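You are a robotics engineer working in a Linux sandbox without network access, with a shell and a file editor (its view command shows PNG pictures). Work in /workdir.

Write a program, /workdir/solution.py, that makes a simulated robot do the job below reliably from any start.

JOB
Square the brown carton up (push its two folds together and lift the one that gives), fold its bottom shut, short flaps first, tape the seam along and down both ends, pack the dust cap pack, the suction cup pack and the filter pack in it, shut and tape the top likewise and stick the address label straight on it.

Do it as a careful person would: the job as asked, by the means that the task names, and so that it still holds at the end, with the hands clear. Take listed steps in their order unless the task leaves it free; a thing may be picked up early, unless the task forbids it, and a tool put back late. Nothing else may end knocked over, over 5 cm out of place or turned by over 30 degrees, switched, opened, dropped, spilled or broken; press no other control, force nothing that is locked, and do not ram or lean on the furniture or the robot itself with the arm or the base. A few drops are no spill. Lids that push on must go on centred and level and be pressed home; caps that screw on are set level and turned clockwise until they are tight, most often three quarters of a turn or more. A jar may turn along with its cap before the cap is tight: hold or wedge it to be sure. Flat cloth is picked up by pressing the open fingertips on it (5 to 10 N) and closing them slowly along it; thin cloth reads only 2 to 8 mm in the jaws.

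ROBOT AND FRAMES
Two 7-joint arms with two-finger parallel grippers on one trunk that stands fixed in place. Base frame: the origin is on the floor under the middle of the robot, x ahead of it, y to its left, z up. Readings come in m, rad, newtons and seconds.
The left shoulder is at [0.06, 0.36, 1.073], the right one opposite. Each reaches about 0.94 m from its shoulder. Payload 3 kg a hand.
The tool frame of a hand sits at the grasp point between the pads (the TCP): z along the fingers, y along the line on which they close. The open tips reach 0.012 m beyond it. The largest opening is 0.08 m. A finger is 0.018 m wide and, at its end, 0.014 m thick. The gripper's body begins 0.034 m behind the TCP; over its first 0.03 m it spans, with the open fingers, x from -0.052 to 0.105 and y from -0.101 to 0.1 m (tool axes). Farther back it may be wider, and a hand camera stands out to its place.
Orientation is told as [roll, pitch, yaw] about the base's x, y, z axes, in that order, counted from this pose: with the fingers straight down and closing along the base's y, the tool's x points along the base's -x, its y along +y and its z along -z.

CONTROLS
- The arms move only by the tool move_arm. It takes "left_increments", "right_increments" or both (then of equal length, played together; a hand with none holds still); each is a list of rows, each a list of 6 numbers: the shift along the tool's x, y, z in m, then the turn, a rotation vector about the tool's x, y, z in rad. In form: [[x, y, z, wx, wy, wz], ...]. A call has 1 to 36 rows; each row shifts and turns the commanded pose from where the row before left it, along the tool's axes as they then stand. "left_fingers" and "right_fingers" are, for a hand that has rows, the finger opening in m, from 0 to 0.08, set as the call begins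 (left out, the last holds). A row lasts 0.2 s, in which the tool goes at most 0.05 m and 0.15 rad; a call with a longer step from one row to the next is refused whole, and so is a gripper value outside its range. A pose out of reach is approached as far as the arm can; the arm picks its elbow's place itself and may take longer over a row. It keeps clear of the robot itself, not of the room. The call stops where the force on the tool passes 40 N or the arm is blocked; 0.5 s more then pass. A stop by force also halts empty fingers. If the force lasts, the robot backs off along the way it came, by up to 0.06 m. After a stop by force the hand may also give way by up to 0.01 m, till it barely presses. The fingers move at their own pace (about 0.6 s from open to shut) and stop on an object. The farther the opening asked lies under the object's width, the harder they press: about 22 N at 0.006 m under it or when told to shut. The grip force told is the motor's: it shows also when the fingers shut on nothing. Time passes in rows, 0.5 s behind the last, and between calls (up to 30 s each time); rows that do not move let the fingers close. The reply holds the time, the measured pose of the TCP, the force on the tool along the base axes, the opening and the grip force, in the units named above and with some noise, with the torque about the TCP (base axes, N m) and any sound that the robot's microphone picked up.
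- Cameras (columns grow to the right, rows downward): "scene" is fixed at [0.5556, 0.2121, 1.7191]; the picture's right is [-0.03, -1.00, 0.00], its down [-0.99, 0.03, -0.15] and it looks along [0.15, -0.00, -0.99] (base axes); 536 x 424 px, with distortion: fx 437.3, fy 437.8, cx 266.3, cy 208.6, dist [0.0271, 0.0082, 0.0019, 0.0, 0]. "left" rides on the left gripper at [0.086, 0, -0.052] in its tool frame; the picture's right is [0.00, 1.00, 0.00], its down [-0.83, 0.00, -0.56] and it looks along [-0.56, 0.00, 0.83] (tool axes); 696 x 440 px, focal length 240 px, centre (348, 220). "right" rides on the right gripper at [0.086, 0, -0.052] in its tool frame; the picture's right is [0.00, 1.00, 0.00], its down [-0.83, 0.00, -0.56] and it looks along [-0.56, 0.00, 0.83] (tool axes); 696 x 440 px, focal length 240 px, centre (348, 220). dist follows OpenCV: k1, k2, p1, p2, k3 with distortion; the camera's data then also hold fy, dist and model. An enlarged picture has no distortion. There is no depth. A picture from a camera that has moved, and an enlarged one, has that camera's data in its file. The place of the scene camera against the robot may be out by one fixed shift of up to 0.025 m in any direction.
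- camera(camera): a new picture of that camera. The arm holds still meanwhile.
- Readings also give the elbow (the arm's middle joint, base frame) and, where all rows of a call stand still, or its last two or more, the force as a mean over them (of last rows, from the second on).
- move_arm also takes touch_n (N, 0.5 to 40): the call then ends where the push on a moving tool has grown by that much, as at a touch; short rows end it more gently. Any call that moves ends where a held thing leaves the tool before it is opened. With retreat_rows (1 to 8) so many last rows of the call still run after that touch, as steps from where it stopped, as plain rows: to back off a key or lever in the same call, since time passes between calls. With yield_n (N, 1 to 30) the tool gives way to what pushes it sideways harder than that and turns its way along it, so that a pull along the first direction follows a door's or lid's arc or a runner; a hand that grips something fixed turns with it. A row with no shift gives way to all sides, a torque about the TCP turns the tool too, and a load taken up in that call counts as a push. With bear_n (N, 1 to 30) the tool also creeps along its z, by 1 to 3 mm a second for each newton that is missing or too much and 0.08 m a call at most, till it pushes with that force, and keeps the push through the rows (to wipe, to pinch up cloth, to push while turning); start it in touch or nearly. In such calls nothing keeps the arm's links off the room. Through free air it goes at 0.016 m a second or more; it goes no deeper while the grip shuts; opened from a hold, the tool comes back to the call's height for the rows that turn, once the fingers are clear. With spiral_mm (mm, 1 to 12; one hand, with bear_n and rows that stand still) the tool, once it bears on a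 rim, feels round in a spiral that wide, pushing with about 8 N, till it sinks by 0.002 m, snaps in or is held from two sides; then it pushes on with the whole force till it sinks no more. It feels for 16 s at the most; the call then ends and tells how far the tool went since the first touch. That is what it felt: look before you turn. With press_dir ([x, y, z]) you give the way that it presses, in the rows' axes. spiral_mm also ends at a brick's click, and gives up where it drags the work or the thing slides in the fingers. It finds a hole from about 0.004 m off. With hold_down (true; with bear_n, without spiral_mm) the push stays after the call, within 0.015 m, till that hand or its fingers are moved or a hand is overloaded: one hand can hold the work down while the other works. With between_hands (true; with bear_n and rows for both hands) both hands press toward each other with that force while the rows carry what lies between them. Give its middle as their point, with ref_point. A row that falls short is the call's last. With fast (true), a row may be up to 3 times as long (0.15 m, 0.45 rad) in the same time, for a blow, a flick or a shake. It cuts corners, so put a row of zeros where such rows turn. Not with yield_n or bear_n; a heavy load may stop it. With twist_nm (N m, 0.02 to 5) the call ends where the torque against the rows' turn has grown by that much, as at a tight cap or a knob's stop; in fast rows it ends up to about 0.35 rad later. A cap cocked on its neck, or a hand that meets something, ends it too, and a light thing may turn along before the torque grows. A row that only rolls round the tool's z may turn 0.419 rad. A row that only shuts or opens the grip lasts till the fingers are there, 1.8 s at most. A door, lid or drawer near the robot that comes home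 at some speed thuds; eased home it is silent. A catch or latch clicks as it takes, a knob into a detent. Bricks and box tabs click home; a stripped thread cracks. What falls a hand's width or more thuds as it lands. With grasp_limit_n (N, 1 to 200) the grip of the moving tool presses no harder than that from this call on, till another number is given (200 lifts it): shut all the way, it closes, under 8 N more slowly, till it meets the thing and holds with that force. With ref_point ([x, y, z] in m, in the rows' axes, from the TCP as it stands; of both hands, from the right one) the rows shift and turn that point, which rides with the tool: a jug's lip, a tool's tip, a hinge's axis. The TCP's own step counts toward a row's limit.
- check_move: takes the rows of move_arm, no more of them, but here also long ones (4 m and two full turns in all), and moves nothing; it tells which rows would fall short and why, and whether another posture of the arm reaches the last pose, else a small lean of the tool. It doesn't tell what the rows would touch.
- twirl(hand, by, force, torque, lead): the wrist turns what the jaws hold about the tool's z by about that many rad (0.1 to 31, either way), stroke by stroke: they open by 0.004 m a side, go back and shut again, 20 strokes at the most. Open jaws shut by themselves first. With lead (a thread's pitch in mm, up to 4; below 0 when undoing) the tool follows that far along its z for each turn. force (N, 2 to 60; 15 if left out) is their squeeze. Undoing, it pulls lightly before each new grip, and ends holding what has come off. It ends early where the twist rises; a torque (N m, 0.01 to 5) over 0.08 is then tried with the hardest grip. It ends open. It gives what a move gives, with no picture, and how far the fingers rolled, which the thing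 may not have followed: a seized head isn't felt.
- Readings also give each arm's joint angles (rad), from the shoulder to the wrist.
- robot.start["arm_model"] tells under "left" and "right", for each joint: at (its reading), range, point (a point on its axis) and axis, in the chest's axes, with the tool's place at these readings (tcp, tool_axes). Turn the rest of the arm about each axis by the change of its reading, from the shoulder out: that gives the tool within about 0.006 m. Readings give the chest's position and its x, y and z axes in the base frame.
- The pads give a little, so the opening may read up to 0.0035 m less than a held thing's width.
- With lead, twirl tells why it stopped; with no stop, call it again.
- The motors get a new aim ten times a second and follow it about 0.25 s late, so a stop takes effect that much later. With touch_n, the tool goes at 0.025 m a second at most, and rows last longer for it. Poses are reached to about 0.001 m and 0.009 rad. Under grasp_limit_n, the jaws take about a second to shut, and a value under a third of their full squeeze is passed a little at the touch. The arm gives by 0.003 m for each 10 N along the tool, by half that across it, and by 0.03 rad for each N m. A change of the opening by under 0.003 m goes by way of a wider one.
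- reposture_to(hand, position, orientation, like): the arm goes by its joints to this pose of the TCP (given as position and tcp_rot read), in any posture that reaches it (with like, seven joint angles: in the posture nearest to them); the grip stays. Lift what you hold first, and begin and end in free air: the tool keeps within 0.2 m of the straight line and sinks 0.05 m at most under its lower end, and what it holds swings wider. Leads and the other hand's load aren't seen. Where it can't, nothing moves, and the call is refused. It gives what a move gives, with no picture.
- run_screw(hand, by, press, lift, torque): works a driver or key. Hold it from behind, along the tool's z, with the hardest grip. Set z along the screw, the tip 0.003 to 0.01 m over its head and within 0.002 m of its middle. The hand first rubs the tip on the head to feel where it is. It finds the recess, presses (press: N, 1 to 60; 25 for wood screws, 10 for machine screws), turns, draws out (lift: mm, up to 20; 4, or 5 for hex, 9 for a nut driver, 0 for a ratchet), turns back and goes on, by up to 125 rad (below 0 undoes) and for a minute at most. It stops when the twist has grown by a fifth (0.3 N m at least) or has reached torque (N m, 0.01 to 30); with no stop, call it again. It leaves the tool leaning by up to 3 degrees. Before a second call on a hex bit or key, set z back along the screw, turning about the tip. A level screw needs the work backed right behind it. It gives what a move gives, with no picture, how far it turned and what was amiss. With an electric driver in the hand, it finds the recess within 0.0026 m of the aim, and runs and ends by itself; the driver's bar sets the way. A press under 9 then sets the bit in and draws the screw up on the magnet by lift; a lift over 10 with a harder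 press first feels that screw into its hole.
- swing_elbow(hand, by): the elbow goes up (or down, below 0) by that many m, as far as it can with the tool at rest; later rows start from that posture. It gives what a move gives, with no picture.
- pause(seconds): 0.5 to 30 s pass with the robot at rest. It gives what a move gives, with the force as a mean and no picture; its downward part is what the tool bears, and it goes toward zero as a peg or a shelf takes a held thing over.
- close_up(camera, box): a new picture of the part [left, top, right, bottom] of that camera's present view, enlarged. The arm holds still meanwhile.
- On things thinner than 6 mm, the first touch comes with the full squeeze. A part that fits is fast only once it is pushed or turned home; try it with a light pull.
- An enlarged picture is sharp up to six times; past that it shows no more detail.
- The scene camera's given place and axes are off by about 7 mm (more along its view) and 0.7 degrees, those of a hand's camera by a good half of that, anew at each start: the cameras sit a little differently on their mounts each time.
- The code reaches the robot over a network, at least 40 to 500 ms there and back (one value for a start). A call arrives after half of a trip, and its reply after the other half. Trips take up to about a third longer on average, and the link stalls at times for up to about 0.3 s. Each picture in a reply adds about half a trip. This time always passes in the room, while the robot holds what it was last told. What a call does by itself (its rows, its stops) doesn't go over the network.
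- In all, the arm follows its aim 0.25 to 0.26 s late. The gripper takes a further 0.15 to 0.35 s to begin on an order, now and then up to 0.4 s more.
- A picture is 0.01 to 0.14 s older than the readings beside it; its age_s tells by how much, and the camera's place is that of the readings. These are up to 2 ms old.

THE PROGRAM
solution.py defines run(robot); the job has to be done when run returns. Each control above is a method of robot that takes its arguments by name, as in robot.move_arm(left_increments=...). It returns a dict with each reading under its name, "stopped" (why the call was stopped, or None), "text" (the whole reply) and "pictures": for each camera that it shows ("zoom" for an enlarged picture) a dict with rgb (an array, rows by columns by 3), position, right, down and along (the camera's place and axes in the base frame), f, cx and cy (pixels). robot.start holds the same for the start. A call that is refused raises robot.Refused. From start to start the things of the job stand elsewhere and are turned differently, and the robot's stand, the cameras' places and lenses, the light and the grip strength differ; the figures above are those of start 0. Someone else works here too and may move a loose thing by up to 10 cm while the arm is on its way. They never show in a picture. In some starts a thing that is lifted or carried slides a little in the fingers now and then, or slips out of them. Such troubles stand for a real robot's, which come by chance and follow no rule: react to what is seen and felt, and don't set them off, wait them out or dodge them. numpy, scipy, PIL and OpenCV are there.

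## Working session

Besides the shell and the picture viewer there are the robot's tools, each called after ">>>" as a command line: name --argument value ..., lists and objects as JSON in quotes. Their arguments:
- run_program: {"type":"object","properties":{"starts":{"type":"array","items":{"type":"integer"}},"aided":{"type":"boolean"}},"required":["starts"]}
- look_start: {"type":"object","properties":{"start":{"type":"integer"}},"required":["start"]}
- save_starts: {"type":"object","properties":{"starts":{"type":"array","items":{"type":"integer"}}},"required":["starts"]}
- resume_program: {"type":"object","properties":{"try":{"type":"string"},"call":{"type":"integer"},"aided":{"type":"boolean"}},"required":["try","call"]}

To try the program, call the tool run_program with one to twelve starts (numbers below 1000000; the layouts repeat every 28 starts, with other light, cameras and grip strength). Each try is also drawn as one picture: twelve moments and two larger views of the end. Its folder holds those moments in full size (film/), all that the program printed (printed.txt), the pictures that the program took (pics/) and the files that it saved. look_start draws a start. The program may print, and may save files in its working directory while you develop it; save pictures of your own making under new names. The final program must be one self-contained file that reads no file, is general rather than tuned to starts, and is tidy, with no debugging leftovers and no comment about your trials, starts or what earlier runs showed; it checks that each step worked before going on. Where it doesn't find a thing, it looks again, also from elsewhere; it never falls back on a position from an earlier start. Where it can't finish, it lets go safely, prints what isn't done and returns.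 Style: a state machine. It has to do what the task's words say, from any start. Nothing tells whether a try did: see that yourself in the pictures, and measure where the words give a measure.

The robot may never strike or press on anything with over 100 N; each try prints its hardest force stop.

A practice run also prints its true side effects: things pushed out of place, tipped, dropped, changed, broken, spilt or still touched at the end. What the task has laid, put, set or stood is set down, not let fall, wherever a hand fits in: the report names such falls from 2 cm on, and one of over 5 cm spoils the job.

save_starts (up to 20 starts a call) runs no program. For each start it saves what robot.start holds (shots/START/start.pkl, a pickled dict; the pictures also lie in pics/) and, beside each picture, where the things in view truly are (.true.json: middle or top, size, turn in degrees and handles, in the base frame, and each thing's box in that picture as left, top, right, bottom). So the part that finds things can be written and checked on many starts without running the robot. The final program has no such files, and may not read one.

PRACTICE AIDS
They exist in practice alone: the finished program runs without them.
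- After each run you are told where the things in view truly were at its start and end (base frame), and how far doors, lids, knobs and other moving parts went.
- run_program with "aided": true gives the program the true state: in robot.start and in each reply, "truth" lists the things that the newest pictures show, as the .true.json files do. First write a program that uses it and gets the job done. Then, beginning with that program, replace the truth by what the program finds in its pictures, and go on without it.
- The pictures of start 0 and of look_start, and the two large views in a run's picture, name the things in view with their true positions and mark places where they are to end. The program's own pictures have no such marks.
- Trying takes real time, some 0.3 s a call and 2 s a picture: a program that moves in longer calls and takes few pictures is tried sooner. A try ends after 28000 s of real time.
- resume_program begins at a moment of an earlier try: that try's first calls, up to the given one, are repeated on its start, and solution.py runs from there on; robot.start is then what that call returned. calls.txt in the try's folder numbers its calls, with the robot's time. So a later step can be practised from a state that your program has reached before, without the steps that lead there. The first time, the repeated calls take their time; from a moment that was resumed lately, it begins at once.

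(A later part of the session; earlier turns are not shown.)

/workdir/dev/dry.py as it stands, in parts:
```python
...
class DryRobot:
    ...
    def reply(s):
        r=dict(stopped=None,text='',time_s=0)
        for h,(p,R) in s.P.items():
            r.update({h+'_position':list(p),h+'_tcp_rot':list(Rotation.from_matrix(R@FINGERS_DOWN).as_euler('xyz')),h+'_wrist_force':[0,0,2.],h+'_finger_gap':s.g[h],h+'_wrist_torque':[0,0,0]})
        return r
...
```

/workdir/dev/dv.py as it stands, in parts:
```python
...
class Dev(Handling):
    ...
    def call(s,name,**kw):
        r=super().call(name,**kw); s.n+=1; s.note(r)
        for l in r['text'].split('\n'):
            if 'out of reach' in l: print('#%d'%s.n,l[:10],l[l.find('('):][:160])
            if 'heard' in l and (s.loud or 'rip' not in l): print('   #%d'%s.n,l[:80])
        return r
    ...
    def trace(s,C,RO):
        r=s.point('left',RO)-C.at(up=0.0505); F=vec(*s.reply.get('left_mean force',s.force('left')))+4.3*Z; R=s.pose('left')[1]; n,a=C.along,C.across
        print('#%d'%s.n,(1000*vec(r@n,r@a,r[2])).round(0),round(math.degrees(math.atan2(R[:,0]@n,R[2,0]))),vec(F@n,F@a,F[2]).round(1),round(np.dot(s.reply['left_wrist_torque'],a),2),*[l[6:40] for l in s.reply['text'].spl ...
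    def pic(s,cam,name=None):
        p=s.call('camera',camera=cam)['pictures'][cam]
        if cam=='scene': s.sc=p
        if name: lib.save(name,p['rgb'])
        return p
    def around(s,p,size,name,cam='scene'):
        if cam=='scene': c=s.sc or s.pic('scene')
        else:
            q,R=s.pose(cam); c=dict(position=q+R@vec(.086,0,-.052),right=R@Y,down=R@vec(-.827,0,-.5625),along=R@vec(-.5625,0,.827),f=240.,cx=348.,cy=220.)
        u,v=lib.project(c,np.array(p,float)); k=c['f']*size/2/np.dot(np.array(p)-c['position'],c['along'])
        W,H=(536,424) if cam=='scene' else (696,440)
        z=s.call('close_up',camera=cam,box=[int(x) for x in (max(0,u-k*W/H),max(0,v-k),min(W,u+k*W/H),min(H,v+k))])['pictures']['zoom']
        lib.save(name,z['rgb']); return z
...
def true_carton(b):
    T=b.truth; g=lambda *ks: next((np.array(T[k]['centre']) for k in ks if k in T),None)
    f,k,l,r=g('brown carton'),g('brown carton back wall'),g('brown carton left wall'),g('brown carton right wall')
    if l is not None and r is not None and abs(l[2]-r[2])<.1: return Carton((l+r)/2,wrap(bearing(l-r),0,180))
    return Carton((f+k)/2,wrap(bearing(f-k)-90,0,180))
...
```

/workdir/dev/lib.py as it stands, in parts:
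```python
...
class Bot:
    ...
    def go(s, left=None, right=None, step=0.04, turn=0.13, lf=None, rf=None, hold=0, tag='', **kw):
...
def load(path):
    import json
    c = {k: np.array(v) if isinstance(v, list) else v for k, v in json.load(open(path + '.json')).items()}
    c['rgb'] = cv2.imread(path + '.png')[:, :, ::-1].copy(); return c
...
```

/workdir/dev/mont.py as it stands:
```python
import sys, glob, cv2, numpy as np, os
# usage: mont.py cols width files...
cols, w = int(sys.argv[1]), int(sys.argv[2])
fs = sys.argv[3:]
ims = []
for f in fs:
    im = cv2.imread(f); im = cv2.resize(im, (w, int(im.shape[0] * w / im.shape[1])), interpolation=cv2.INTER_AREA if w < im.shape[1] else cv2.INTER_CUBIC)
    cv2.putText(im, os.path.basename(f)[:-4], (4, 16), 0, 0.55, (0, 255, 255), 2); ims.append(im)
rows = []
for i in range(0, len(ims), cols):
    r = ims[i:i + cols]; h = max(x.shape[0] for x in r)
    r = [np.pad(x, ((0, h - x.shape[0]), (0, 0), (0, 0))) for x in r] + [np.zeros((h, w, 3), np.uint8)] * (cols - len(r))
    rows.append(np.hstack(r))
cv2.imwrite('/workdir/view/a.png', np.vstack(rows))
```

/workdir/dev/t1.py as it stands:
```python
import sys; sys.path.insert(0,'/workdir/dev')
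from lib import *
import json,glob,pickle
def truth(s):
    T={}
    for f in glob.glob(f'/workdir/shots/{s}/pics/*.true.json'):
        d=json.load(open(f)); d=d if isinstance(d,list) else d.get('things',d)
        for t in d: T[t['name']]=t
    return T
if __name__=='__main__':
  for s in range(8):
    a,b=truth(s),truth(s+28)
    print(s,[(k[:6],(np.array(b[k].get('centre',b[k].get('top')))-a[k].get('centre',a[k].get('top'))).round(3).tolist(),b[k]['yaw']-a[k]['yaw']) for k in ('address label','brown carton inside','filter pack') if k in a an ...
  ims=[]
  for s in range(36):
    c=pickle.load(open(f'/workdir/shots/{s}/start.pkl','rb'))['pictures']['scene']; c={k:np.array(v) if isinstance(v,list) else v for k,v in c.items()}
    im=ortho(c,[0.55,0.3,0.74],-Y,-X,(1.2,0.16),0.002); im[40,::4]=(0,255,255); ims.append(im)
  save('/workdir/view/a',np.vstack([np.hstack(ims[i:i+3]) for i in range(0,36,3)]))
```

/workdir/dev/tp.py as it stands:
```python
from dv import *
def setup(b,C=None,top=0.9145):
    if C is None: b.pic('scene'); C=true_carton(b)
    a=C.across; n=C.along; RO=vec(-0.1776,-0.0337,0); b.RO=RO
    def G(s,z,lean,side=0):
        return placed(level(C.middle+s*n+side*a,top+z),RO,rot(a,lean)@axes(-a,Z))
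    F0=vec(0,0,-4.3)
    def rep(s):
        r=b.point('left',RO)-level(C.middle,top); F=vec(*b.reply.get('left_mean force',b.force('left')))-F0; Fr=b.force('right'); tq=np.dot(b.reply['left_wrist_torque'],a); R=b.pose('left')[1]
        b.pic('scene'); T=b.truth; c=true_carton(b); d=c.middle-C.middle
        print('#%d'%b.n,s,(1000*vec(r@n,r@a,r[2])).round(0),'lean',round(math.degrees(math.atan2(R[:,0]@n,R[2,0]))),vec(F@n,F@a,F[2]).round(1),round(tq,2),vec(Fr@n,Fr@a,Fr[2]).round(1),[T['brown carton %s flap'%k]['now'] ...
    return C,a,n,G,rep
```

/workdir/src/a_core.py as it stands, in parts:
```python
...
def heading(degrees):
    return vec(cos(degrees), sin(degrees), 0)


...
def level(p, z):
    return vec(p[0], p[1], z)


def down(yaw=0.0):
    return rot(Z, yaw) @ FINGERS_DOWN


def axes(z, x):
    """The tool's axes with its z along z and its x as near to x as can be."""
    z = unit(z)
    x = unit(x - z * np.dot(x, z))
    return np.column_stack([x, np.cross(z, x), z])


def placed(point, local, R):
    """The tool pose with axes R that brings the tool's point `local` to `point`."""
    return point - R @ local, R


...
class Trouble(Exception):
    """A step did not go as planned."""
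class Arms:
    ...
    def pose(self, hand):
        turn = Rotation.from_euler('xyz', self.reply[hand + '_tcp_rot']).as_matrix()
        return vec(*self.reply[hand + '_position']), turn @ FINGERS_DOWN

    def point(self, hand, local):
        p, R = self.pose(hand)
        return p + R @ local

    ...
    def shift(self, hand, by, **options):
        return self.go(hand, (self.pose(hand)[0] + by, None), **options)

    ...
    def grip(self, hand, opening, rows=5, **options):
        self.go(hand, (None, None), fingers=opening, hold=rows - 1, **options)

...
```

>>> resume_program --try "061_start10" --call 110 --aided true

```text
start 10: the program ran to its end; ended at 336 s after 24 calls; force stops 0; side effects: spares carton back bottom is still touched; spares carton front bottom is still touched; tape gun is still touched; picture: runs/062_start10/film.png
truly, at the start (base frame, m): dust cap pack middle [0.645, 0.002, 0.76], turned -34.0 degrees; brown carton inside top [0.602, 0.356, 0.818], turned -89.0 degrees; suction cup pack middle [0.82, -0.082, 0.758], turned 80.0 degrees; filter pack middle [0.662, -0.128, 0.756], turned 153.0 degrees; address label middle [0.866, 0.04, 0.815], turned -85.0 degrees; brown carton left bottom flap middle [0.561, 0.391, 0.748], turned to 0.0 degrees (shut 90.0, open 0.0); brown carton left wall middle [0.644, 0.392, 0.748], turned to 2.0 degrees (shut 90.0, open 0.0); brown carton front bottom flap middle [0.558, 0.356, 0.742], turned to 0.0 degrees (shut 90.0, open 0.0); brown carton left top flap middle [0.726, 0.393, 0.748], turned to 0.0 degrees (shut 90.0, open 0.0); brown carton front top flap middle [0.73, 0.358, 0.742], turned to 0.0 degrees (shut 90.0, open 0.0); brown carton back bottom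 flap middle [0.56, 0.206, 0.751], turned to 0.0 degrees (shut 90.0, open 0.0); brown carton back wall middle [0.646, 0.207, 0.751], turned to 178.0 degrees (shut 90.0, open 0.0); brown carton right bottom flap middle [0.564, 0.171, 0.744], turned to -0.0 degrees (shut 90.0, open 0.0); brown carton right wall middle [0.647, 0.172, 0.744], turned to 2.0 degrees (shut 90.0, open 0.0); brown carton back top flap middle [0.732, 0.208, 0.751], turned to 0.0 degrees (shut 90.0, open 0.0); brown carton right top flap middle [0.729, 0.173, 0.744], turned to -0.0 degrees (shut 90.0, open 0.0)
truly, at the end (base frame, m): brown carton middle [0.586, 0.232, 0.864], turned -147.0 degrees; dust cap pack middle [0.58, -0.169, 0.76], turned 90.0 degrees; brown carton inside top [0.628, 0.168, 0.906], turned -147.0 degrees; suction cup pack middle [0.82, -0.082, 0.758], turned 80.0 degrees; filter pack middle [0.662, -0.128, 0.756], turned 153.0 degrees; address label middle [0.866, 0.04, 0.815], turned -85.0 degrees; brown carton left bottom flap middle [0.69, 0.208, 0.908], turned to 90.0 degrees (shut 90.0, open 0.0); brown carton back bottom flap middle [0.65, 0.136, 0.912], turned to 90.3 degrees (shut 90.0, open 0.0); red tape gun middle [0.683, 0.26, 1.073], turned -150.0 degrees; brown carton front bottom flap middle [0.607, 0.2, 0.912], turned to 90.3 degrees (shut 90.0, open 0.0); brown carton left wall middle [0.722, 0.229, 0.864], turned to 90.3 degrees (shut 90.0, open 0.0); brown carton back wall middle [0.671, 0.104, 0.864], turned to 89.7 degrees (shut 90.0, open 0.0); brown carton right bottom flap middle [0.567, 0.128, 0.908], turned to 90.0 degrees (shut 90.0, open 0.0); brown carton left top flap middle [0.722, 0.229, 0.781], turned to 0.0 degrees (shut 90.0, open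 0.0); brown carton right wall middle [0.535, 0.107, 0.864], turned to 90.3 degrees (shut 90.0, open 0.0); brown carton back top flap middle [0.671, 0.104, 0.778], turned to -0.0 degrees (shut 90.0, open 0.0)
truly, parts that move: brown carton left bottom flap turns from 90 (shut) to 0 (open) degrees: 0 at the start, 0 to 123.5 on the way, 90 at the end; brown carton left wall turns from 90 (shut) to 0 (open) degrees: 2 at the start, 2 to 134.1 on the way, 90.3 at the end; brown carton front bottom flap turns from 90 (shut) to 0 (open) degrees: 0 at the start, 0 to 90.3 on the way, 90.3 at the end; brown carton left top flap turns from 90 (shut) to 0 (open) degrees: 0 at the start, 0 to 0 on the way, 0 at the end; brown carton front top flap turns from 90 (shut) to 0 (open) degrees: 0 at the start, -0.2 to 5.9 on the way, 5.5 at the end; brown carton back bottom flap turns from 90 (shut) to 0 (open) degrees: 0 at the start, 0 to 90.3 on the way, 90.3 at the end; brown carton back wall turns from 90 (shut) to 0 (open) degrees: 178 at the start, 45.9 to 178 on the way, 89.7 at the end; brown carton right bottom flap turns from 90 (shut) to 0 (open) degrees: -0 at the start, -0 to 114.3 on the way, 90 at the end
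#5 [-40.  45.  11.] 0 [-0.9  0.7  6.9] -0.18
#6 [-20.  45.  11.] 0 [-0.7  0.   7.2] -0.21
#10 [-40.  45.  11.] 21 [0.6 0.3 6.9] -0.1
#11 [-22.  45.  11.] 21 [-0.7 -0.3  7. ] 0.19
#15 [-44.  43.  11.] 41 [0.7 0.6 6.6] 0.34
#16 [-26.  42.  10.] 42 [-0.7 -0.2  7. ] 0.56
#20 [-44.  46.  10.] 56 [ 0.5 -0.   5. ] 0.48
#21 [-24.  46.  10.] 56 [-0.1 -0.1  6. ] 0.49
calls 24
```

```bash
cd /workdir; ls view pics | head -30; ls runs/00*/*.png runs/01*/*.png | grep -v film | head -60; cat runs/062_start10/pics/*.true.json 2>/dev/null | head -c 600; ls runs/062_start10/pics | head
```

```text
pics:

view:
a.png
starts0.png
starts12.png
starts24.png
runs/005_start2/a1.png
runs/005_start2/a2.png
runs/005_start2/a3.png
runs/005_start2/a4.png
runs/005_start2/a5.png
runs/005_start2/a6.png
runs/005_start2/a7.png
runs/005_start2/a8.png
runs/005_start2/a9.png
runs/006_start13/a1.png
runs/006_start13/a2.png
runs/006_start13/a3.png
runs/006_start13/a4.png
runs/006_start13/a5.png
runs/006_start13/a6.png
runs/007_start26/a0.png
runs/007_start26/a1.png
runs/007_start26/a2_025.png
runs/007_start26/a2_065.png
runs/007_start26/a2_105.png
runs/007_start26/a3.png
runs/008_start10/a1.png
runs/008_start10/a2_025.png
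runs/008_start10/a2_070.png
runs/008_start10/a2_100.png
runs/008_start10/a3.png
runs/009_start10/a1.png
runs/009_start10/a2_025.png
runs/009_start10/a2_070.png
runs/009_start10/a2_100.png
runs/009_start10/a3.png
runs/010_start10/a1.png
runs/010_start10/a2.png
runs/010_start10/a3.png
runs/011_start10/zz.png
runs/012_start10/a1.png
runs/012_start10/a2.png
runs/012_start10/a3.png
runs/013_start13/a1.png
runs/013_start13/zz.png
runs/014_start13/a1.png
runs/014_start13/a2.png
runs/014_start13/a3.png
runs/014_start13/a4.png
runs/014_start13/a5.png
runs/014_start13/a6.png
runs/014_start13/a7.png
runs/014_start13/a8.png
runs/015_start13/a0.png
runs/015_start13/a1.png
runs/015_start13/a2.png
runs/015_start13/zz.png
runs/016_start10/zz.png
runs/017_start10/zz.png
runs/019_start10/a3.png
138_scene.json
138_scene.png
139_scene.json
139_scene.png
165_zoom.json
165_zoom.png
```

```bash
cd /workdir; python3 dev/mont.py 3 500 runs/005_start2/a*.png
```

```text
(no output)
```

View /workdir/view/a.png

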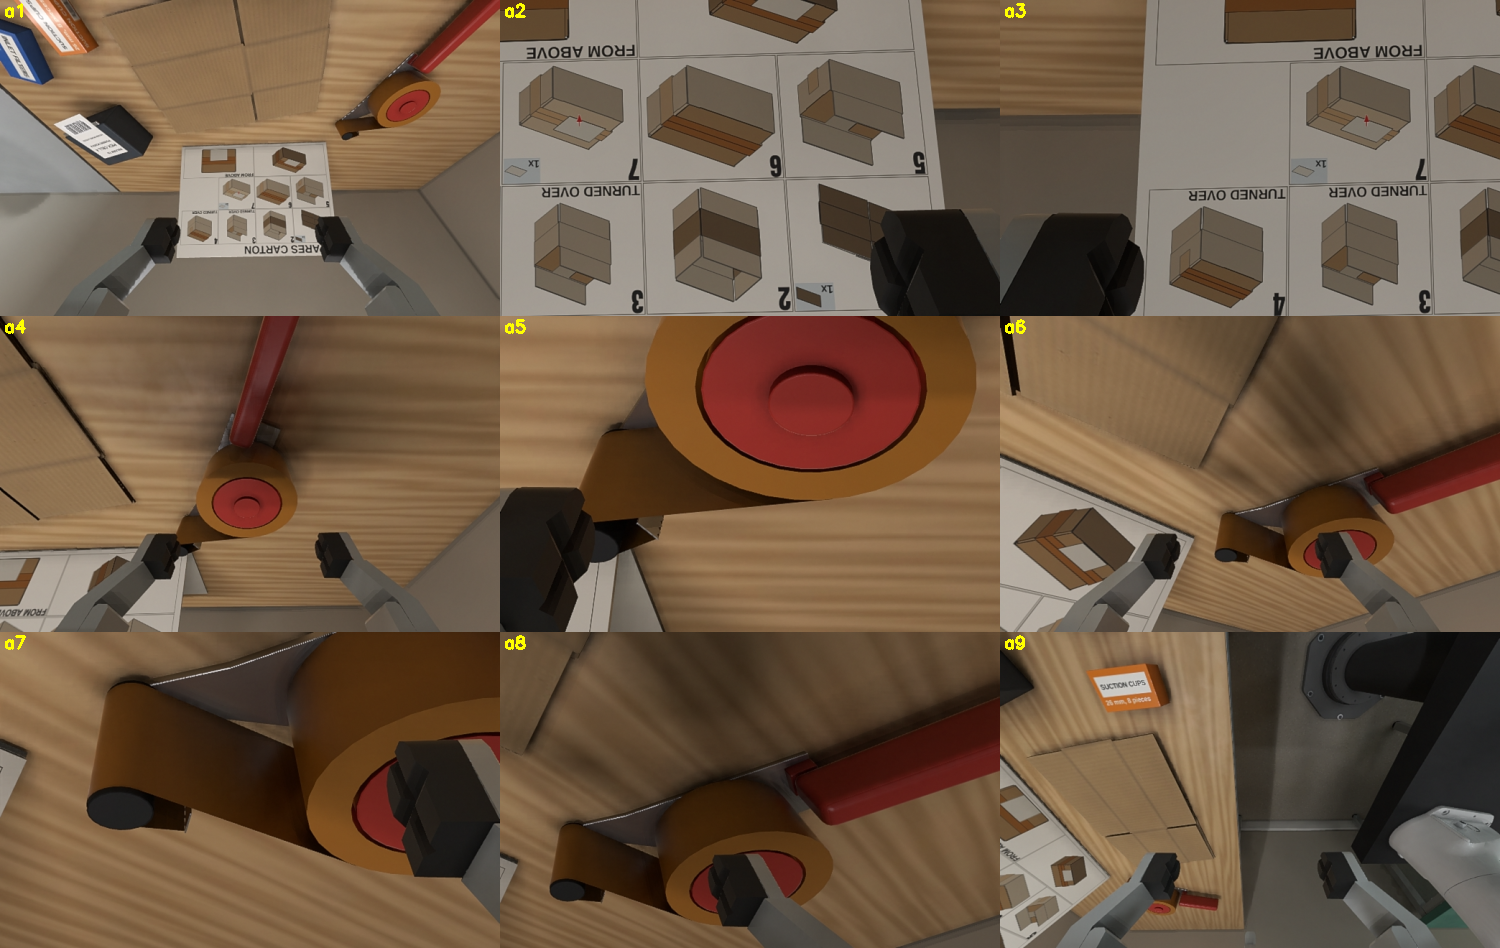

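```bash
cd /workdir; cat > solution.py <<'EOF'
import sys; sys.path.insert(0,'/workdir/dev')
from tp import *
@dev
def run(b):
    b.loud=True
    b.pic('scene'); C=true_carton(b); n=C.along; a=C.across; RO=vec(-0.1776,-0.0337,0)
    G=lambda s,z,lean,side=0: placed(C.at(s,side,0.0505+z),RO,rot(a,lean)@axes(-a,Z))
    def wall(z,lean,side,F):
        b.go('left',G(-0.14,z,lean,side),step=0.01,turn=0.06); b.go('left',G(-0.127,z,lean,side),step=0.003)
        b.shift('left',0*n,hold=20,bear_n=F,press=n); b.trace(C,RO)
        if 'rip' in b.heard: raise Trouble('caught')
        b.shift('left',0.012*Z,step=0.002,hold=3,bear_n=F,press=n); b.trace(C,RO)
        if 'rip' in b.heard: raise Trouble('caught')
        b.shift('left',-0.015*n,step=0.003)
    def top(s,lean,side,F):
        b.go('left',G(s,0.025,lean,side),step=0.01,turn=0.06); b.go('left',G(s,0.013,lean,side),step=0.003)
        b.shift('left',0*n,hold=20,bear_n=F,press=-Z); b.trace(C,RO)
        if 'rip' in b.heard: raise Trouble('caught')
        b.shift('left',0.012*n,step=0.002,hold=3,bear_n=F,press=-Z); b.trace(C,RO)
        if 'rip' in b.heard: raise Trouble('caught')
        b.shift('left',0.015*Z,step=0.003)
    b.go('left',G(-0.14,0.04,-15),step=0.02)
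    top(-0.1,-10,0,7)
    b.go('left',G(-0.14,0.04,-15),step=0.02)
    wall(-0.05,-15,0.04,5)
    wall(-0.05,-45,0.0,6)
    wall(-0.022,-15,0.0,5)
    wall(-0.05,-15,0.0,5)
EOF
```

```text
(no output)
```

>>> resume_program --try "061_start10" --call 110 --aided true

```text
start 10: the program ran to its end; ended at 287 s after 6 calls; force stops 0; side effects: spares carton back bottom is still touched; spares carton front bottom is still touched; tape gun is still touched; picture: runs/063_start10/film.png
truly, at the start (base frame, m): dust cap pack middle [0.645, 0.002, 0.76], turned -34.0 degrees; brown carton inside top [0.602, 0.356, 0.818], turned -89.0 degrees; suction cup pack middle [0.82, -0.082, 0.758], turned 80.0 degrees; filter pack middle [0.662, -0.128, 0.756], turned 153.0 degrees; address label middle [0.866, 0.04, 0.815], turned -85.0 degrees; brown carton left bottom flap middle [0.561, 0.391, 0.748], turned to 0.0 degrees (shut 90.0, open 0.0); brown carton left wall middle [0.644, 0.392, 0.748], turned to 2.0 degrees (shut 90.0, open 0.0); brown carton front bottom flap middle [0.558, 0.356, 0.742], turned to 0.0 degrees (shut 90.0, open 0.0); brown carton left top flap middle [0.726, 0.393, 0.748], turned to 0.0 degrees (shut 90.0, open 0.0); brown carton front top flap middle [0.73, 0.358, 0.742], turned to 0.0 degrees (shut 90.0, open 0.0); brown carton back bottom flap middle [0.56, 0.206, 0.751], turned to 0.0 degrees (shut 90.0, open 0.0); brown carton back wall middle [0.646, 0.207, 0.751], turned to 178.0 degrees (shut 90.0, open 0.0); brown carton right bottom flap middle [0.564, 0.171, 0.744], turned to -0.0 degrees (shut 90.0, open 0.0); brown carton right wall middle [0.647, 0.172, 0.744], turned to 2.0 degrees (shut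 90.0, open 0.0); brown carton back top flap middle [0.732, 0.208, 0.751], turned to 0.0 degrees (shut 90.0, open 0.0); brown carton right top flap middle [0.729, 0.173, 0.744], turned to -0.0 degrees (shut 90.0, open 0.0)
truly, at the end (base frame, m): brown carton middle [0.586, 0.233, 0.864], turned -147.0 degrees; dust cap pack middle [0.58, -0.169, 0.76], turned 90.0 degrees; suction cup pack middle [0.82, -0.082, 0.758], turned 80.0 degrees; filter pack middle [0.662, -0.128, 0.756], turned 153.0 degrees; address label middle [0.866, 0.04, 0.815], turned -85.0 degrees; brown carton left bottom flap middle [0.69, 0.208, 0.908], turned to 90.0 degrees (shut 90.0, open 0.0); brown carton back bottom flap middle [0.65, 0.136, 0.912], turned to 90.3 degrees (shut 90.0, open 0.0); red tape gun middle [0.482, 0.073, 1.055], turned 31.0 degrees; brown carton front bottom flap middle [0.607, 0.201, 0.912], turned to 90.3 degrees (shut 90.0, open 0.0); brown carton left wall middle [0.722, 0.229, 0.864], turned to 90.3 degrees (shut 90.0, open 0.0); brown carton back wall middle [0.671, 0.104, 0.864], turned to 89.7 degrees (shut 90.0, open 0.0); brown carton right wall middle [0.535, 0.107, 0.864], turned to 90.3 degrees (shut 90.0, open 0.0); brown carton right top flap middle [0.535, 0.108, 0.781], turned to 1.0 degrees (shut 90.0, open 0.0); label feeder middle [0.892, 0.042, 0.777], turned -85.0 degrees; carton leaflet middle [1.023, 0.372, 0.873], turned -84.0 degrees
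truly, parts that move: brown carton left bottom flap turns from 90 (shut) to 0 (open) degrees: 0 at the start, 0 to 90 on the way, 90 at the end; brown carton left wall turns from 90 (shut) to 0 (open) degrees: 2 at the start, 2 to 90.3 on the way, 90.3 at the end; brown carton front bottom flap turns from 90 (shut) to 0 (open) degrees: 0 at the start, 0 to 90.3 on the way, 90.3 at the end; brown carton left top flap turns from 90 (shut) to 0 (open) degrees: 0 at the start, 0 to 0 on the way, 0 at the end; brown carton front top flap turns from 90 (shut) to 0 (open) degrees: 0 at the start, 0 to 0 on the way, 0 at the end; brown carton back bottom flap turns from 90 (shut) to 0 (open) degrees: 0 at the start, 0 to 90.3 on the way, 90.3 at the end; brown carton back wall turns from 90 (shut) to 0 (open) degrees: 178 at the start, 89.7 to 178 on the way, 89.7 at the end; brown carton right bottom flap turns from 90 (shut) to 0 (open) degrees: -0 at the start, -0 to 90 on the way, 90 at the end
   #5 heard: rip
#5 [-98.   0.  11.] -11 [-0.4 -0.1  6.8] -0.44  rip
TROUBLE caught []
#5 at L[0.4905 0.0794 1.0936] F[0.  0.3 2.4] T[0.26, -0.35, -0.02] g0.0219 R[0.672  0.1895 0.928 ] F[-0.4 -1.5 13.6] T[0.02, 0.08, -0.03] g0.0497 heard: rip
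#5  bbf=90.3 fbf=90.3 lbf=90.0 lw=90.3 rbf=90.0 rtf=1.0 b[0.586, 0.233, 0.864] b[0.671, 0.104, 0.864] l[0.722, 0.229, 0.864] r[0.535, 0.107, 0.864] -147.0 90
calls 6
```

```bash
cd /workdir; cat runs/058_start10/solution.py | tail -n +3; cat runs/058_start10/printed.txt; python3 - <<'EOF'
import json,glob
for f in sorted(glob.glob('runs/060_start10/pics/*.json'))[-3:]: print(f)
EOF
cat runs/057_start10/printed.txt
```

```text
@dev
def run(b):
    b.pic('scene'); C=true_carton(b); b.dbg('start')
    b.truth['red tape gun']=dict(centre=[0.72,0.637,0.769],yaw=0,tilt=0)
    take_gun2(b); b.rep('gun',['left'],True); b.go('left',(vec(0.55,0.55,1.0),None)); b.pic('left','g')
    b.lay_tape(C,ROLLER); b.dbg('taped'); b.around(C.at(0,0,0.05),0.3,'a1')
    gp=vec(0.675,0.618,0)
    b.go('left',(vec(0.55,0.55,1.02),down(0)),(level(gp,0.88),None),(level(gp,0.785),None),turn=0.1)
    b.go('left',(level(gp,0.76),None),step=0.002,touch_n=3); b.grip('left',0.05,4); b.shift('left',0.2*Z)
    t=b.truth['address label']; print(t); L=vec(*t['centre']); v=heading(t['yaw']+90)
    b.around(L,0.2,'a2')
    b.go('right',lib.look_pose(L-0.05*v,0.17,unit(v+0.3*Y-0.25*Z),Z)); b.around(L-0.04*v,0.14,'a3','right')
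#2 start F [ 0.5 -0.2 -0.3] [-1.2 -3.9 13.1] bbf=90.0 btf=90.3 fbf=90.0 ftf=90.3 lbf=89.7 ltf=90.0 lw=90.2 rbf=89.7 rtf=90.0 [0.622 0.175 0.79 ] 33.1
#6 gun L[0.6785 0.6183 0.8696] F[-0.7  0.1 -3.6] T[-0.1, 0.29, -0.01] g0.0219
#12 [-126.   -1.  -58.] -14 [-3.7 -0.   0.2] 0.78
#13 [-124.   -1.   -5.] -15 [-6.2  0.7  0.7] 0.89
#14 [-117.    0.    5.] -16 [-1.9  0.3  2.2] 0.21
#15 [-106.    1.   10.] -16 [ 0.1 -0.1  0.1] -0.02
#16 [-97.   0.  10.] -15 [ 0.2 -0.1  2.4] -0.25
#17 [-83.   0.   9.] -15 [-0.9 -0.3  7.9] -0.51
#22 [-34.  -2.  10.] 6 [-0.6  0.3 10.6] -0.01
#23 [38.  0.  9.] 26 [-1.  -0.5  7.8] 0.32
#24 [108.   0.   9.] 45 [-0.4  0.1  7.8] 0.62
#25 [122.  -0.   0.] 46 [ 2.4 -0.1  3. ] -0.44
#26 [124.   0. -11.] 51 [ 2.2 -0.1  0.3] -0.67
#27 [123.   0. -21.] 54 [ 5.2 -0.1  0.5] -0.88
#28 [123.  -0. -60.] 54 [ 5.7 -0.6  0.8] -0.88
#29 [123.  -0. -59.] 43 [ 2.  -0.1  0.7] -0.58
#30 [125.  -1. -59.] 37 [1.6 0.3 1. ] -0.53
#31 [130.  -0. -59.] 32 [ 2.3 -0.   1.9] -0.37
#32 [137.   1. -60.] 27 [2.5 0.4 2.2] -0.38
#37 taped F [-0.2 -0.1 -4.4] [ 0.5 -0.9  0.3] bbf=90.0 btf=52.8 fbf=90.0 ftf=52.4 lbf=89.7 ltf=87.3 lw=90.1 rbf=89.7 rtf=87.3 [0.62  0.177 0.79 ] 32.6
{'name': 'address label', 'centre': [0.866, 0.04, 0.815], 'size': [0.076, 0.114, 0.0], 'yaw': -85.0, 'tilt': 0, 'foot_top_z': [0.814, 0.816]}
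#45 right hand (row 15: joint 5, 7 at its end (1 is at the shoulder); short by 0.005 m and 0.07 rad)
TROUBLE a pose was out of reach ['right hand out of reach, approached as far as the arm can: row 15 (row 15: joint 5, 7 at its end (1 is at the shoulder); short by 0.005 m and 0.07 rad)']
#45 at L[0.6729 0.6151 0.9843] F[ 0.8  0.8 -0.5] T[0.04, -0.02, 0.0] g0.0497 R[0.6991 0.0271 0.8802] F[-0.4 -0.4  0.2] T[-0.01, -0.01, -0.03] g0.0505
#45  bbf=90.0 btf=52.8 fbf=90.0 ftf=52.4 lbf=89.7 ltf=87.3 lw=90.1 rbf=89.7 rtf=87.3 b[0.578, 0.242, 0.79] b[0.661, 0.112, 0.79] l[0.526, 0.117, 0.79] r[0.714, 0.237, 0.79] 33.0 90
calls 46
runs/060_start10/pics/396_scene.json
#8 short F [-0.4  0.4 -0.6] [-0.4 -0.7 -0.4] bbf=90.0 btf=0.4 fbf=90.0 ftf=-47.9 lbf=89.7 ltf=71.5 lw=90.2 rbf=89.7 rtf=65.8 [0.626 0.168 0.79 ] 33.1
#16 edge F [ 1.1 -0.2  0.9] [-0.1  0.4  8.2] bbf=90.0 btf=33.7 fbf=90.0 ftf=-47.9 lbf=89.7 ltf=90.3 lw=90.2 rbf=89.7 rtf=90.1 [0.626 0.168 0.79 ] 33.1
#21 right down F [-0.6 -0.5 -0.1] [-0.9  0.1 11.4] bbf=90.0 btf=90.3 fbf=90.0 ftf=-47.8 lbf=89.7 ltf=90.0 lw=90.2 rbf=89.7 rtf=90.0 [0.624 0.171 0.79 ] 35.0
#25 left down F [-0.9  2.7 13. ] [ 1.2 -0.4 10.9] bbf=90.0 btf=90.3 fbf=90.0 ftf=90.3 lbf=89.7 ltf=90.0 lw=90.2 rbf=89.7 rtf=90.0 [0.625 0.17  0.79 ] 34.6
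#30 seam F [-0.5  0.7 -0.4] [-1.3 -5.  13.6] bbf=90.0 btf=90.3 fbf=90.0 ftf=90.3 lbf=89.7 ltf=90.0 lw=90.2 rbf=89.7 rtf=90.0 [0.624 0.172 0.79 ] 35.2
Traceback (most recent call last):
  File "/workdir/dev/dv.py", line 44, in run
    try: f(b)
         ~^^^
  File "solution.py", line 10, in run
    take_gun2(b); b.rep('gun',['left'],True); b.go('left',(vec(0.55,0.55,1.0),None)); b.pic('left','g')
    ~~~~~~~~~^^^
  File "/workdir/dev/dv.py", line 63, in take_gun2
    g=b.truth['red tape gun']; c=vec(*g['centre']); yaw=g['yaw']; way=1 if g['tilt']<90 else -1
      ~~~~~~~^^^^^^^^^^^^^^^^
KeyError: 'red tape gun'
```

View /workdir/runs/060_start10/film.png

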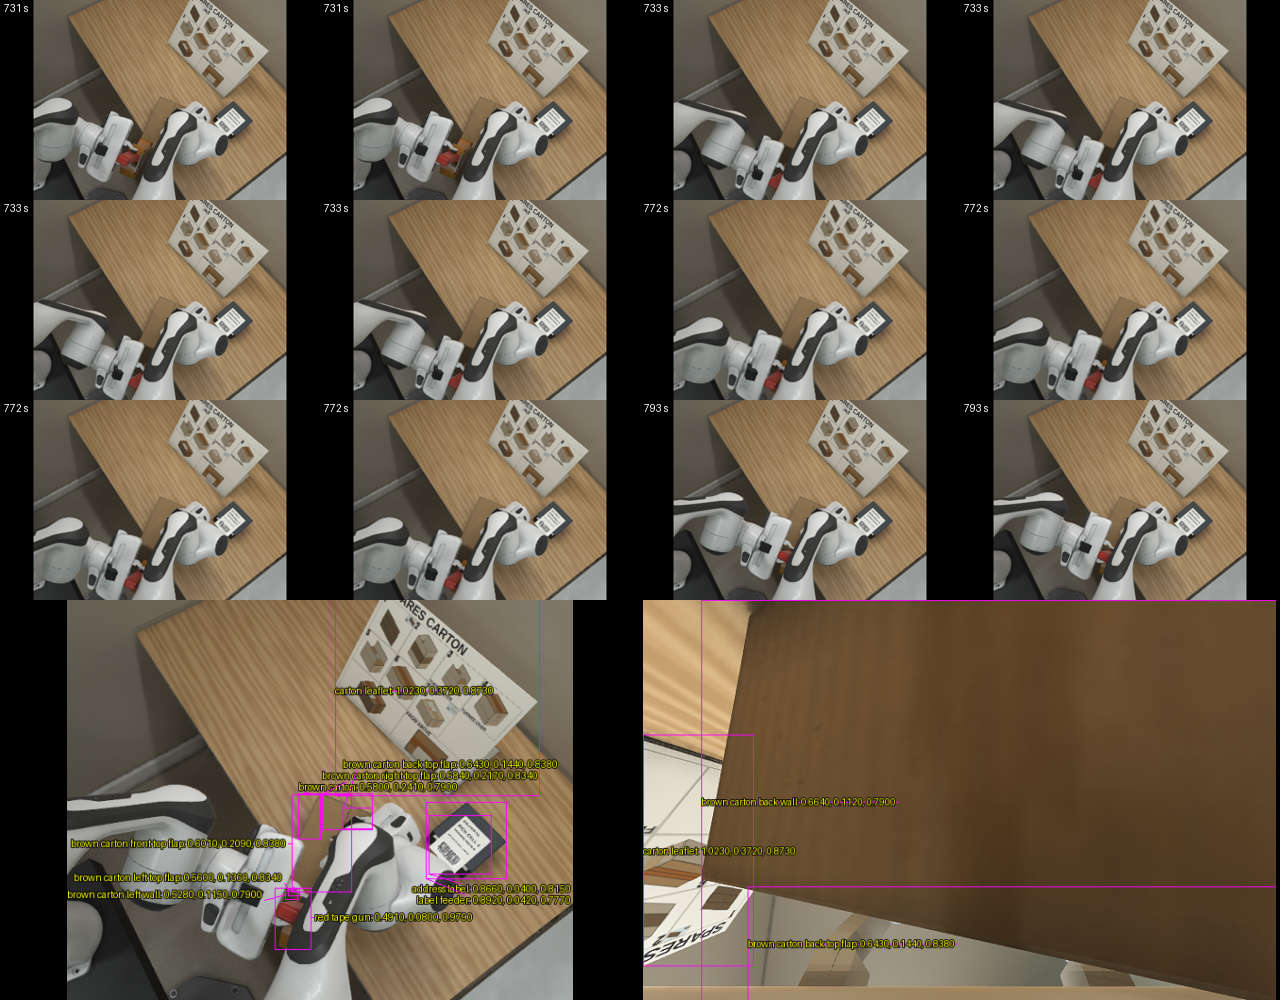

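```bash
cd /workdir; cat > solution.py <<'EOF'
import sys; sys.path.insert(0,'/workdir/dev')
from tp import *
@dev
def run(b):
    b.loud=True
    b.pic('scene'); C=true_carton(b); n=C.along; a=C.across; RO=ROLLER
    b.pic('left','g'); g=b.truth['red tape gun']; p,R=b.pose('left'); print(g,R.T@(g['centre']-p))
    G=lambda s,z,lean,side=0: placed(C.at(s,side,0.0505+z),RO,rot(a,lean)@axes(-a,Z))
    def top(s,lean,side,F):
        b.go('left',G(s,0.025,lean,side),step=0.01,turn=0.06); b.go('left',G(s,0.013,lean,side),step=0.003)
        b.shift('left',0*n,hold=20,bear_n=F,press=-Z); b.trace(C,RO); print(b.reply['left_wrist_torque']@np.column_stack([n,a,Z]))
        if 'rip' in b.heard: raise Trouble('caught')
        b.shift('left',0.015*Z,step=0.003)
    b.go('left',G(-0.14,0.04,-15),step=0.02)
    for side in (0.012,0.024,-0.012): top(-0.1,-10,side,7)
    b.go('left',G(-0.1,0.08,0,0.1),G(0,0.1,0,0.2)); b.pic('scene','a1'); b.around(b.point('left',RO),0.3,'a2')
EOF
```

```text
(no output)
```

>>> resume_program --try "060_start10" --call 328 --aided true

```text
start 10: the program ran to its end; ended at 745 s after 7 calls; force stops 0; side effects: spares carton back top is still touched; spares carton front top is still touched; tape gun is still touched; picture: runs/064_start10/film.png
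truly, at the start (base frame, m): dust cap pack middle [0.645, 0.002, 0.76], turned -34.0 degrees; brown carton inside top [0.602, 0.356, 0.818], turned -89.0 degrees; suction cup pack middle [0.82, -0.082, 0.758], turned 80.0 degrees; filter pack middle [0.662, -0.128, 0.756], turned 153.0 degrees; address label middle [0.866, 0.04, 0.815], turned -85.0 degrees; brown carton left bottom flap middle [0.561, 0.391, 0.748], turned to 0.0 degrees (shut 90.0, open 0.0); brown carton left wall middle [0.644, 0.392, 0.748], turned to 2.0 degrees (shut 90.0, open 0.0); brown carton front bottom flap middle [0.558, 0.356, 0.742], turned to 0.0 degrees (shut 90.0, open 0.0); brown carton left top flap middle [0.726, 0.393, 0.748], turned to 0.0 degrees (shut 90.0, open 0.0); brown carton front top flap middle [0.73, 0.358, 0.742], turned to 0.0 degrees (shut 90.0, open 0.0); brown carton back bottom flap middle [0.56, 0.206, 0.751], turned to 0.0 degrees (shut 90.0, open 0.0); brown carton back wall middle [0.646, 0.207, 0.751], turned to 178.0 degrees (shut 90.0, open 0.0); brown carton right bottom flap middle [0.564, 0.171, 0.744], turned to -0.0 degrees (shut 90.0, open 0.0); brown carton right wall middle [0.647, 0.172, 0.744], turned to 2.0 degrees (shut 90.0, open 0.0); brown carton back top flap middle [0.732, 0.208, 0.751], turned to 0.0 degrees (shut 90.0, open 0.0); brown carton right top flap middle [0.729, 0.173, 0.744], turned to -0.0 degrees (shut 90.0, open 0.0)
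truly, at the end (base frame, m): brown carton middle [0.58, 0.24, 0.79], turned 33.0 degrees; address label middle [0.866, 0.04, 0.815], turned -85.0 degrees; brown carton right top flap middle [0.683, 0.216, 0.834], turned to 90.0 degrees (shut 90.0, open 0.0); brown carton back top flap middle [0.643, 0.143, 0.838], turned to 90.3 degrees (shut 90.0, open 0.0); red tape gun middle [0.475, 0.084, 0.981], turned 7.0 degrees; brown carton front top flap middle [0.601, 0.208, 0.838], turned to 90.3 degrees (shut 90.0, open 0.0); brown carton back wall middle [0.663, 0.111, 0.79], turned to 89.8 degrees (shut 90.0, open 0.0); brown carton left wall middle [0.528, 0.115, 0.79], turned to 90.2 degrees (shut 90.0, open 0.0); label feeder middle [0.892, 0.042, 0.777], turned -85.0 degrees; carton leaflet middle [1.023, 0.372, 0.873], turned -84.0 degrees
truly, parts that move: brown carton left bottom flap turns from 90 (shut) to 0 (open) degrees: 0 at the start, 0 to 0 on the way, 0 at the end; brown carton left wall turns from 90 (shut) to 0 (open) degrees: 2 at the start, 2 to 90.2 on the way, 90.2 at the end; brown carton front bottom flap turns from 90 (shut) to 0 (open) degrees: 0 at the start, 0 to 0 on the way, 0 at the end; brown carton left top flap turns from 90 (shut) to 0 (open) degrees: 0 at the start, 0 to 90 on the way, 90 at the end; brown carton front top flap turns from 90 (shut) to 0 (open) degrees: 0 at the start, 0 to 90.3 on the way, 90.3 at the end; brown carton back bottom flap turns from 90 (shut) to 0 (open) degrees: 0 at the start, 0 to 0 on the way, 0 at the end; brown carton back wall turns from 90 (shut) to 0 (open) degrees: 178 at the start, 89.8 to 178 on the way, 89.8 at the end; brown carton right bottom flap turns from 90 (shut) to 0 (open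) degrees: -0 at the start, -0 to -0 on the way, -0 at the end
{'name': 'red tape gun', 'centre': [0.434, 0.045, 0.909], 'size': [0.307, 0.125, 0.058], 'yaw': 14.0, 'tilt': 95, 'foot_top_z': [0.743, 1.075], 'handles': [[0.423, 0.048, 1.004]]} [-0.0439  0.0174  0.0061]
   #6 heard: rip
#6 [-97.   9.   9.] -11 [-0.5  0.1  6.1] -0.49  rip
[ 0.0025 -0.4909 -0.01  ]
TROUBLE caught []
#6 at L[0.4791 0.094  1.0268] F[-0.2 -0.1  2.4] T[0.27, -0.41, -0.01] g0.0219 R[0.6686 0.1902 0.8539] F[ 2.4 -2.3 13.2] T[-0.02, 0.06, 0.04] g0.05 heard: rip
#6  btf=90.3 ftf=90.3 ltf=90.0 lw=90.2 rtf=90.0 b[0.58, 0.24, 0.79] b[0.663, 0.111, 0.79] l[0.528, 0.115, 0.79] 33.0 90
calls 7
```

```bash
cd /workdir; grep -h -o "grip_force[^,]\{0,12\}" -r runs/*/printed.txt | sort | uniq -c | sort -rn | head; ls runs | head -20; head -3 runs/001*/calls.txt; python3 - <<'EOF'
import pickle
s=pickle.load(open('/workdir/shots/3/start.pkl','rb')); print(s.keys()); print(s['text'][:1500])
EOF
```

```text
      2 grip_force: 0.0
      2 grip_force'
      1 grip_force: 33.8
      1 grip_force: 0.1
003_start2
004_start2
005_start2
006_start13
007_start26
008_start10
009_start10
010_start10
011_start10
012_start10
013_start13
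014_start13
015_start13
016_start10
017_start10
018_start10
019_start10
020_start10
021_start10
022_start10
dict_keys(['stopped', 'text', 'time_s', 'left_position', 'left_tcp_rot', 'left_wrist_force', 'left_wrist_torque', 'left_finger_gap', 'left_grip_force', 'left_joint angles', 'left_elbow', 'right_position', 'right_tcp_rot', 'right_wrist_force', 'right_wrist_torque', 'right_finger_gap', 'right_grip_force', 'right_joint angles', 'right_elbow', 'chest position', 'chest axes', 'pictures', 'arm_model'])
time_s: 0.0
left_position: [0.4457, 0.3517, 1.0218]
left_tcp_rot: [0.0, 0.0, 0.0]
left_wrist_force: [0.8, -0.2, 0.6]
left_wrist_torque: [-0.03, -0.02, -0.02]
left_finger_gap: 0.0799
left_grip_force: 0.1
left_joint angles: [0.031, -0.435, -0.009, 2.653, -0.005, 0.923, 0.024]
left_elbow: [0.0031, 0.3615, 1.395]
right_position: [0.6708, -0.1533, 1.0415]
right_tcp_rot: [0.0, 0.0, 0.0]
right_wrist_force: [0.7, -0.5, -0.3]
right_wrist_torque: [-0.03, 0.01, 0.0]
right_finger_gap: 0.0801
right_grip_force: 0.0
right_joint angles: [0.248, 0.318, 0.089, 1.721, -0.031, 1.105, 0.346]
right_elbow: [0.2314, -0.31, 1.3464]
chest position: [-0.0001, -0.0001, 1.0731]
chest axes: [[1.0, 0.0, 0.0], [0.0, 1.0, 0.0], [0.0, 0.0, 1.0]]head: cannot open 'runs/001*/calls.txt' for reading: No such file or directory
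```

```bash
cd /workdir; python3 - <<'EOF'
import sys; sys.path.insert(0,'dev')
from t1 import *
for s in range(28):
    T=truth(s); g=T.get('red tape gun'); c=T.get('brown carton inside')
    print(s,g and (g['centre'][:2],g['yaw'],g.get('handles')),c and (c['top'][:2],c['yaw']))
EOF
```

```text
0 None ([0.65, 0.356], -57.0)
1 None ([0.617, 0.36], -93.0)
2 ([0.767, 0.662], -19.0, [[0.673, 0.677, 0.769]]) ([0.7, 0.363], -80.0)
3 None ([0.712, 0.36], -91.0)
4 None ([0.678, 0.38], -90.0)
5 None ([0.7, 0.398], -107.0)
6 None ([0.607, 0.323], -89.0)
7 None ([0.644, 0.338], -78.0)
8 None ([0.675, 0.412], -70.0)
9 None ([0.627, 0.379], -66.0)
10 None ([0.602, 0.356], -89.0)
11 None ([0.737, 0.419], -122.0)
12 None ([0.678, 0.38], -90.0)
13 ([0.728, 0.599], 0.0, [[0.634, 0.582, 0.769]]) ([0.696, 0.361], -98.0)
14 None ([0.604, 0.367], -90.0)
15 None ([0.678, 0.38], -90.0)
16 None ([0.742, 0.341], -128.0)
17 None ([0.584, 0.424], -84.0)
18 None ([0.678, 0.38], -90.0)
19 None ([0.703, 0.338], -100.0)
20 ([0.723, 0.615], -2.0, [[0.629, 0.601, 0.769]]) ([0.715, 0.388], -103.0)
21 None ([0.684, 0.416], -102.0)
22 None ([0.674, 0.36], -79.0)
23 None ([0.622, 0.31], -94.0)
24 None ([0.747, 0.379], -118.0)
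25 None ([0.671, 0.407], -94.0)
26 None ([0.678, 0.38], -90.0)
27 None ([0.708, 0.34], -89.0)
```

```bash
cd /workdir; cat > solution.py <<'EOF'
import sys; sys.path.insert(0,'/workdir/dev')
from dv import *
@dev
def run(b):
    b.go('left',(vec(0.68,0.6,1.02),down(0))); b.pic('left')
    g=b.truth['red tape gun']; c=vec(*g['centre']); yaw=g['yaw']; print(c,yaw)
    u=heading(yaw); gp=c-0.035*u-0.019*np.cross(Z,u)
    def rep(tag):
        T=vec(*b.reply['left_wrist_torque']); gf=b.reply['left_grip_force']
        b.pic('left'); g=b.truth['red tape gun']; p,R=b.pose('left'); print(tag,gf,(R.T@(g['centre']-p)).round(3),(R.T@(g['handles'][0]-p)).round(3),g['tilt'],(R.T@T).round(2))
    b.go('left',(level(gp,.9),down(yaw)),(level(gp,.82),None),fingers=0.042); b.pic('left'); b.go('left',(level(gp,.769),None),step=0.02)
    b.grip('left',0.0,8); rep('shut'); b.shift('left',0.06*Z,step=0.015); rep('up')
    b.call('pause',seconds=5); rep('5s')
    b.go('left',(vec(0.55,0.5,1.12),axes(heading(-58),Z)),turn=0.1); rep('vertical')
    b.call('pause',seconds=10); rep('10s')
EOF
```

```text
(no output)
```

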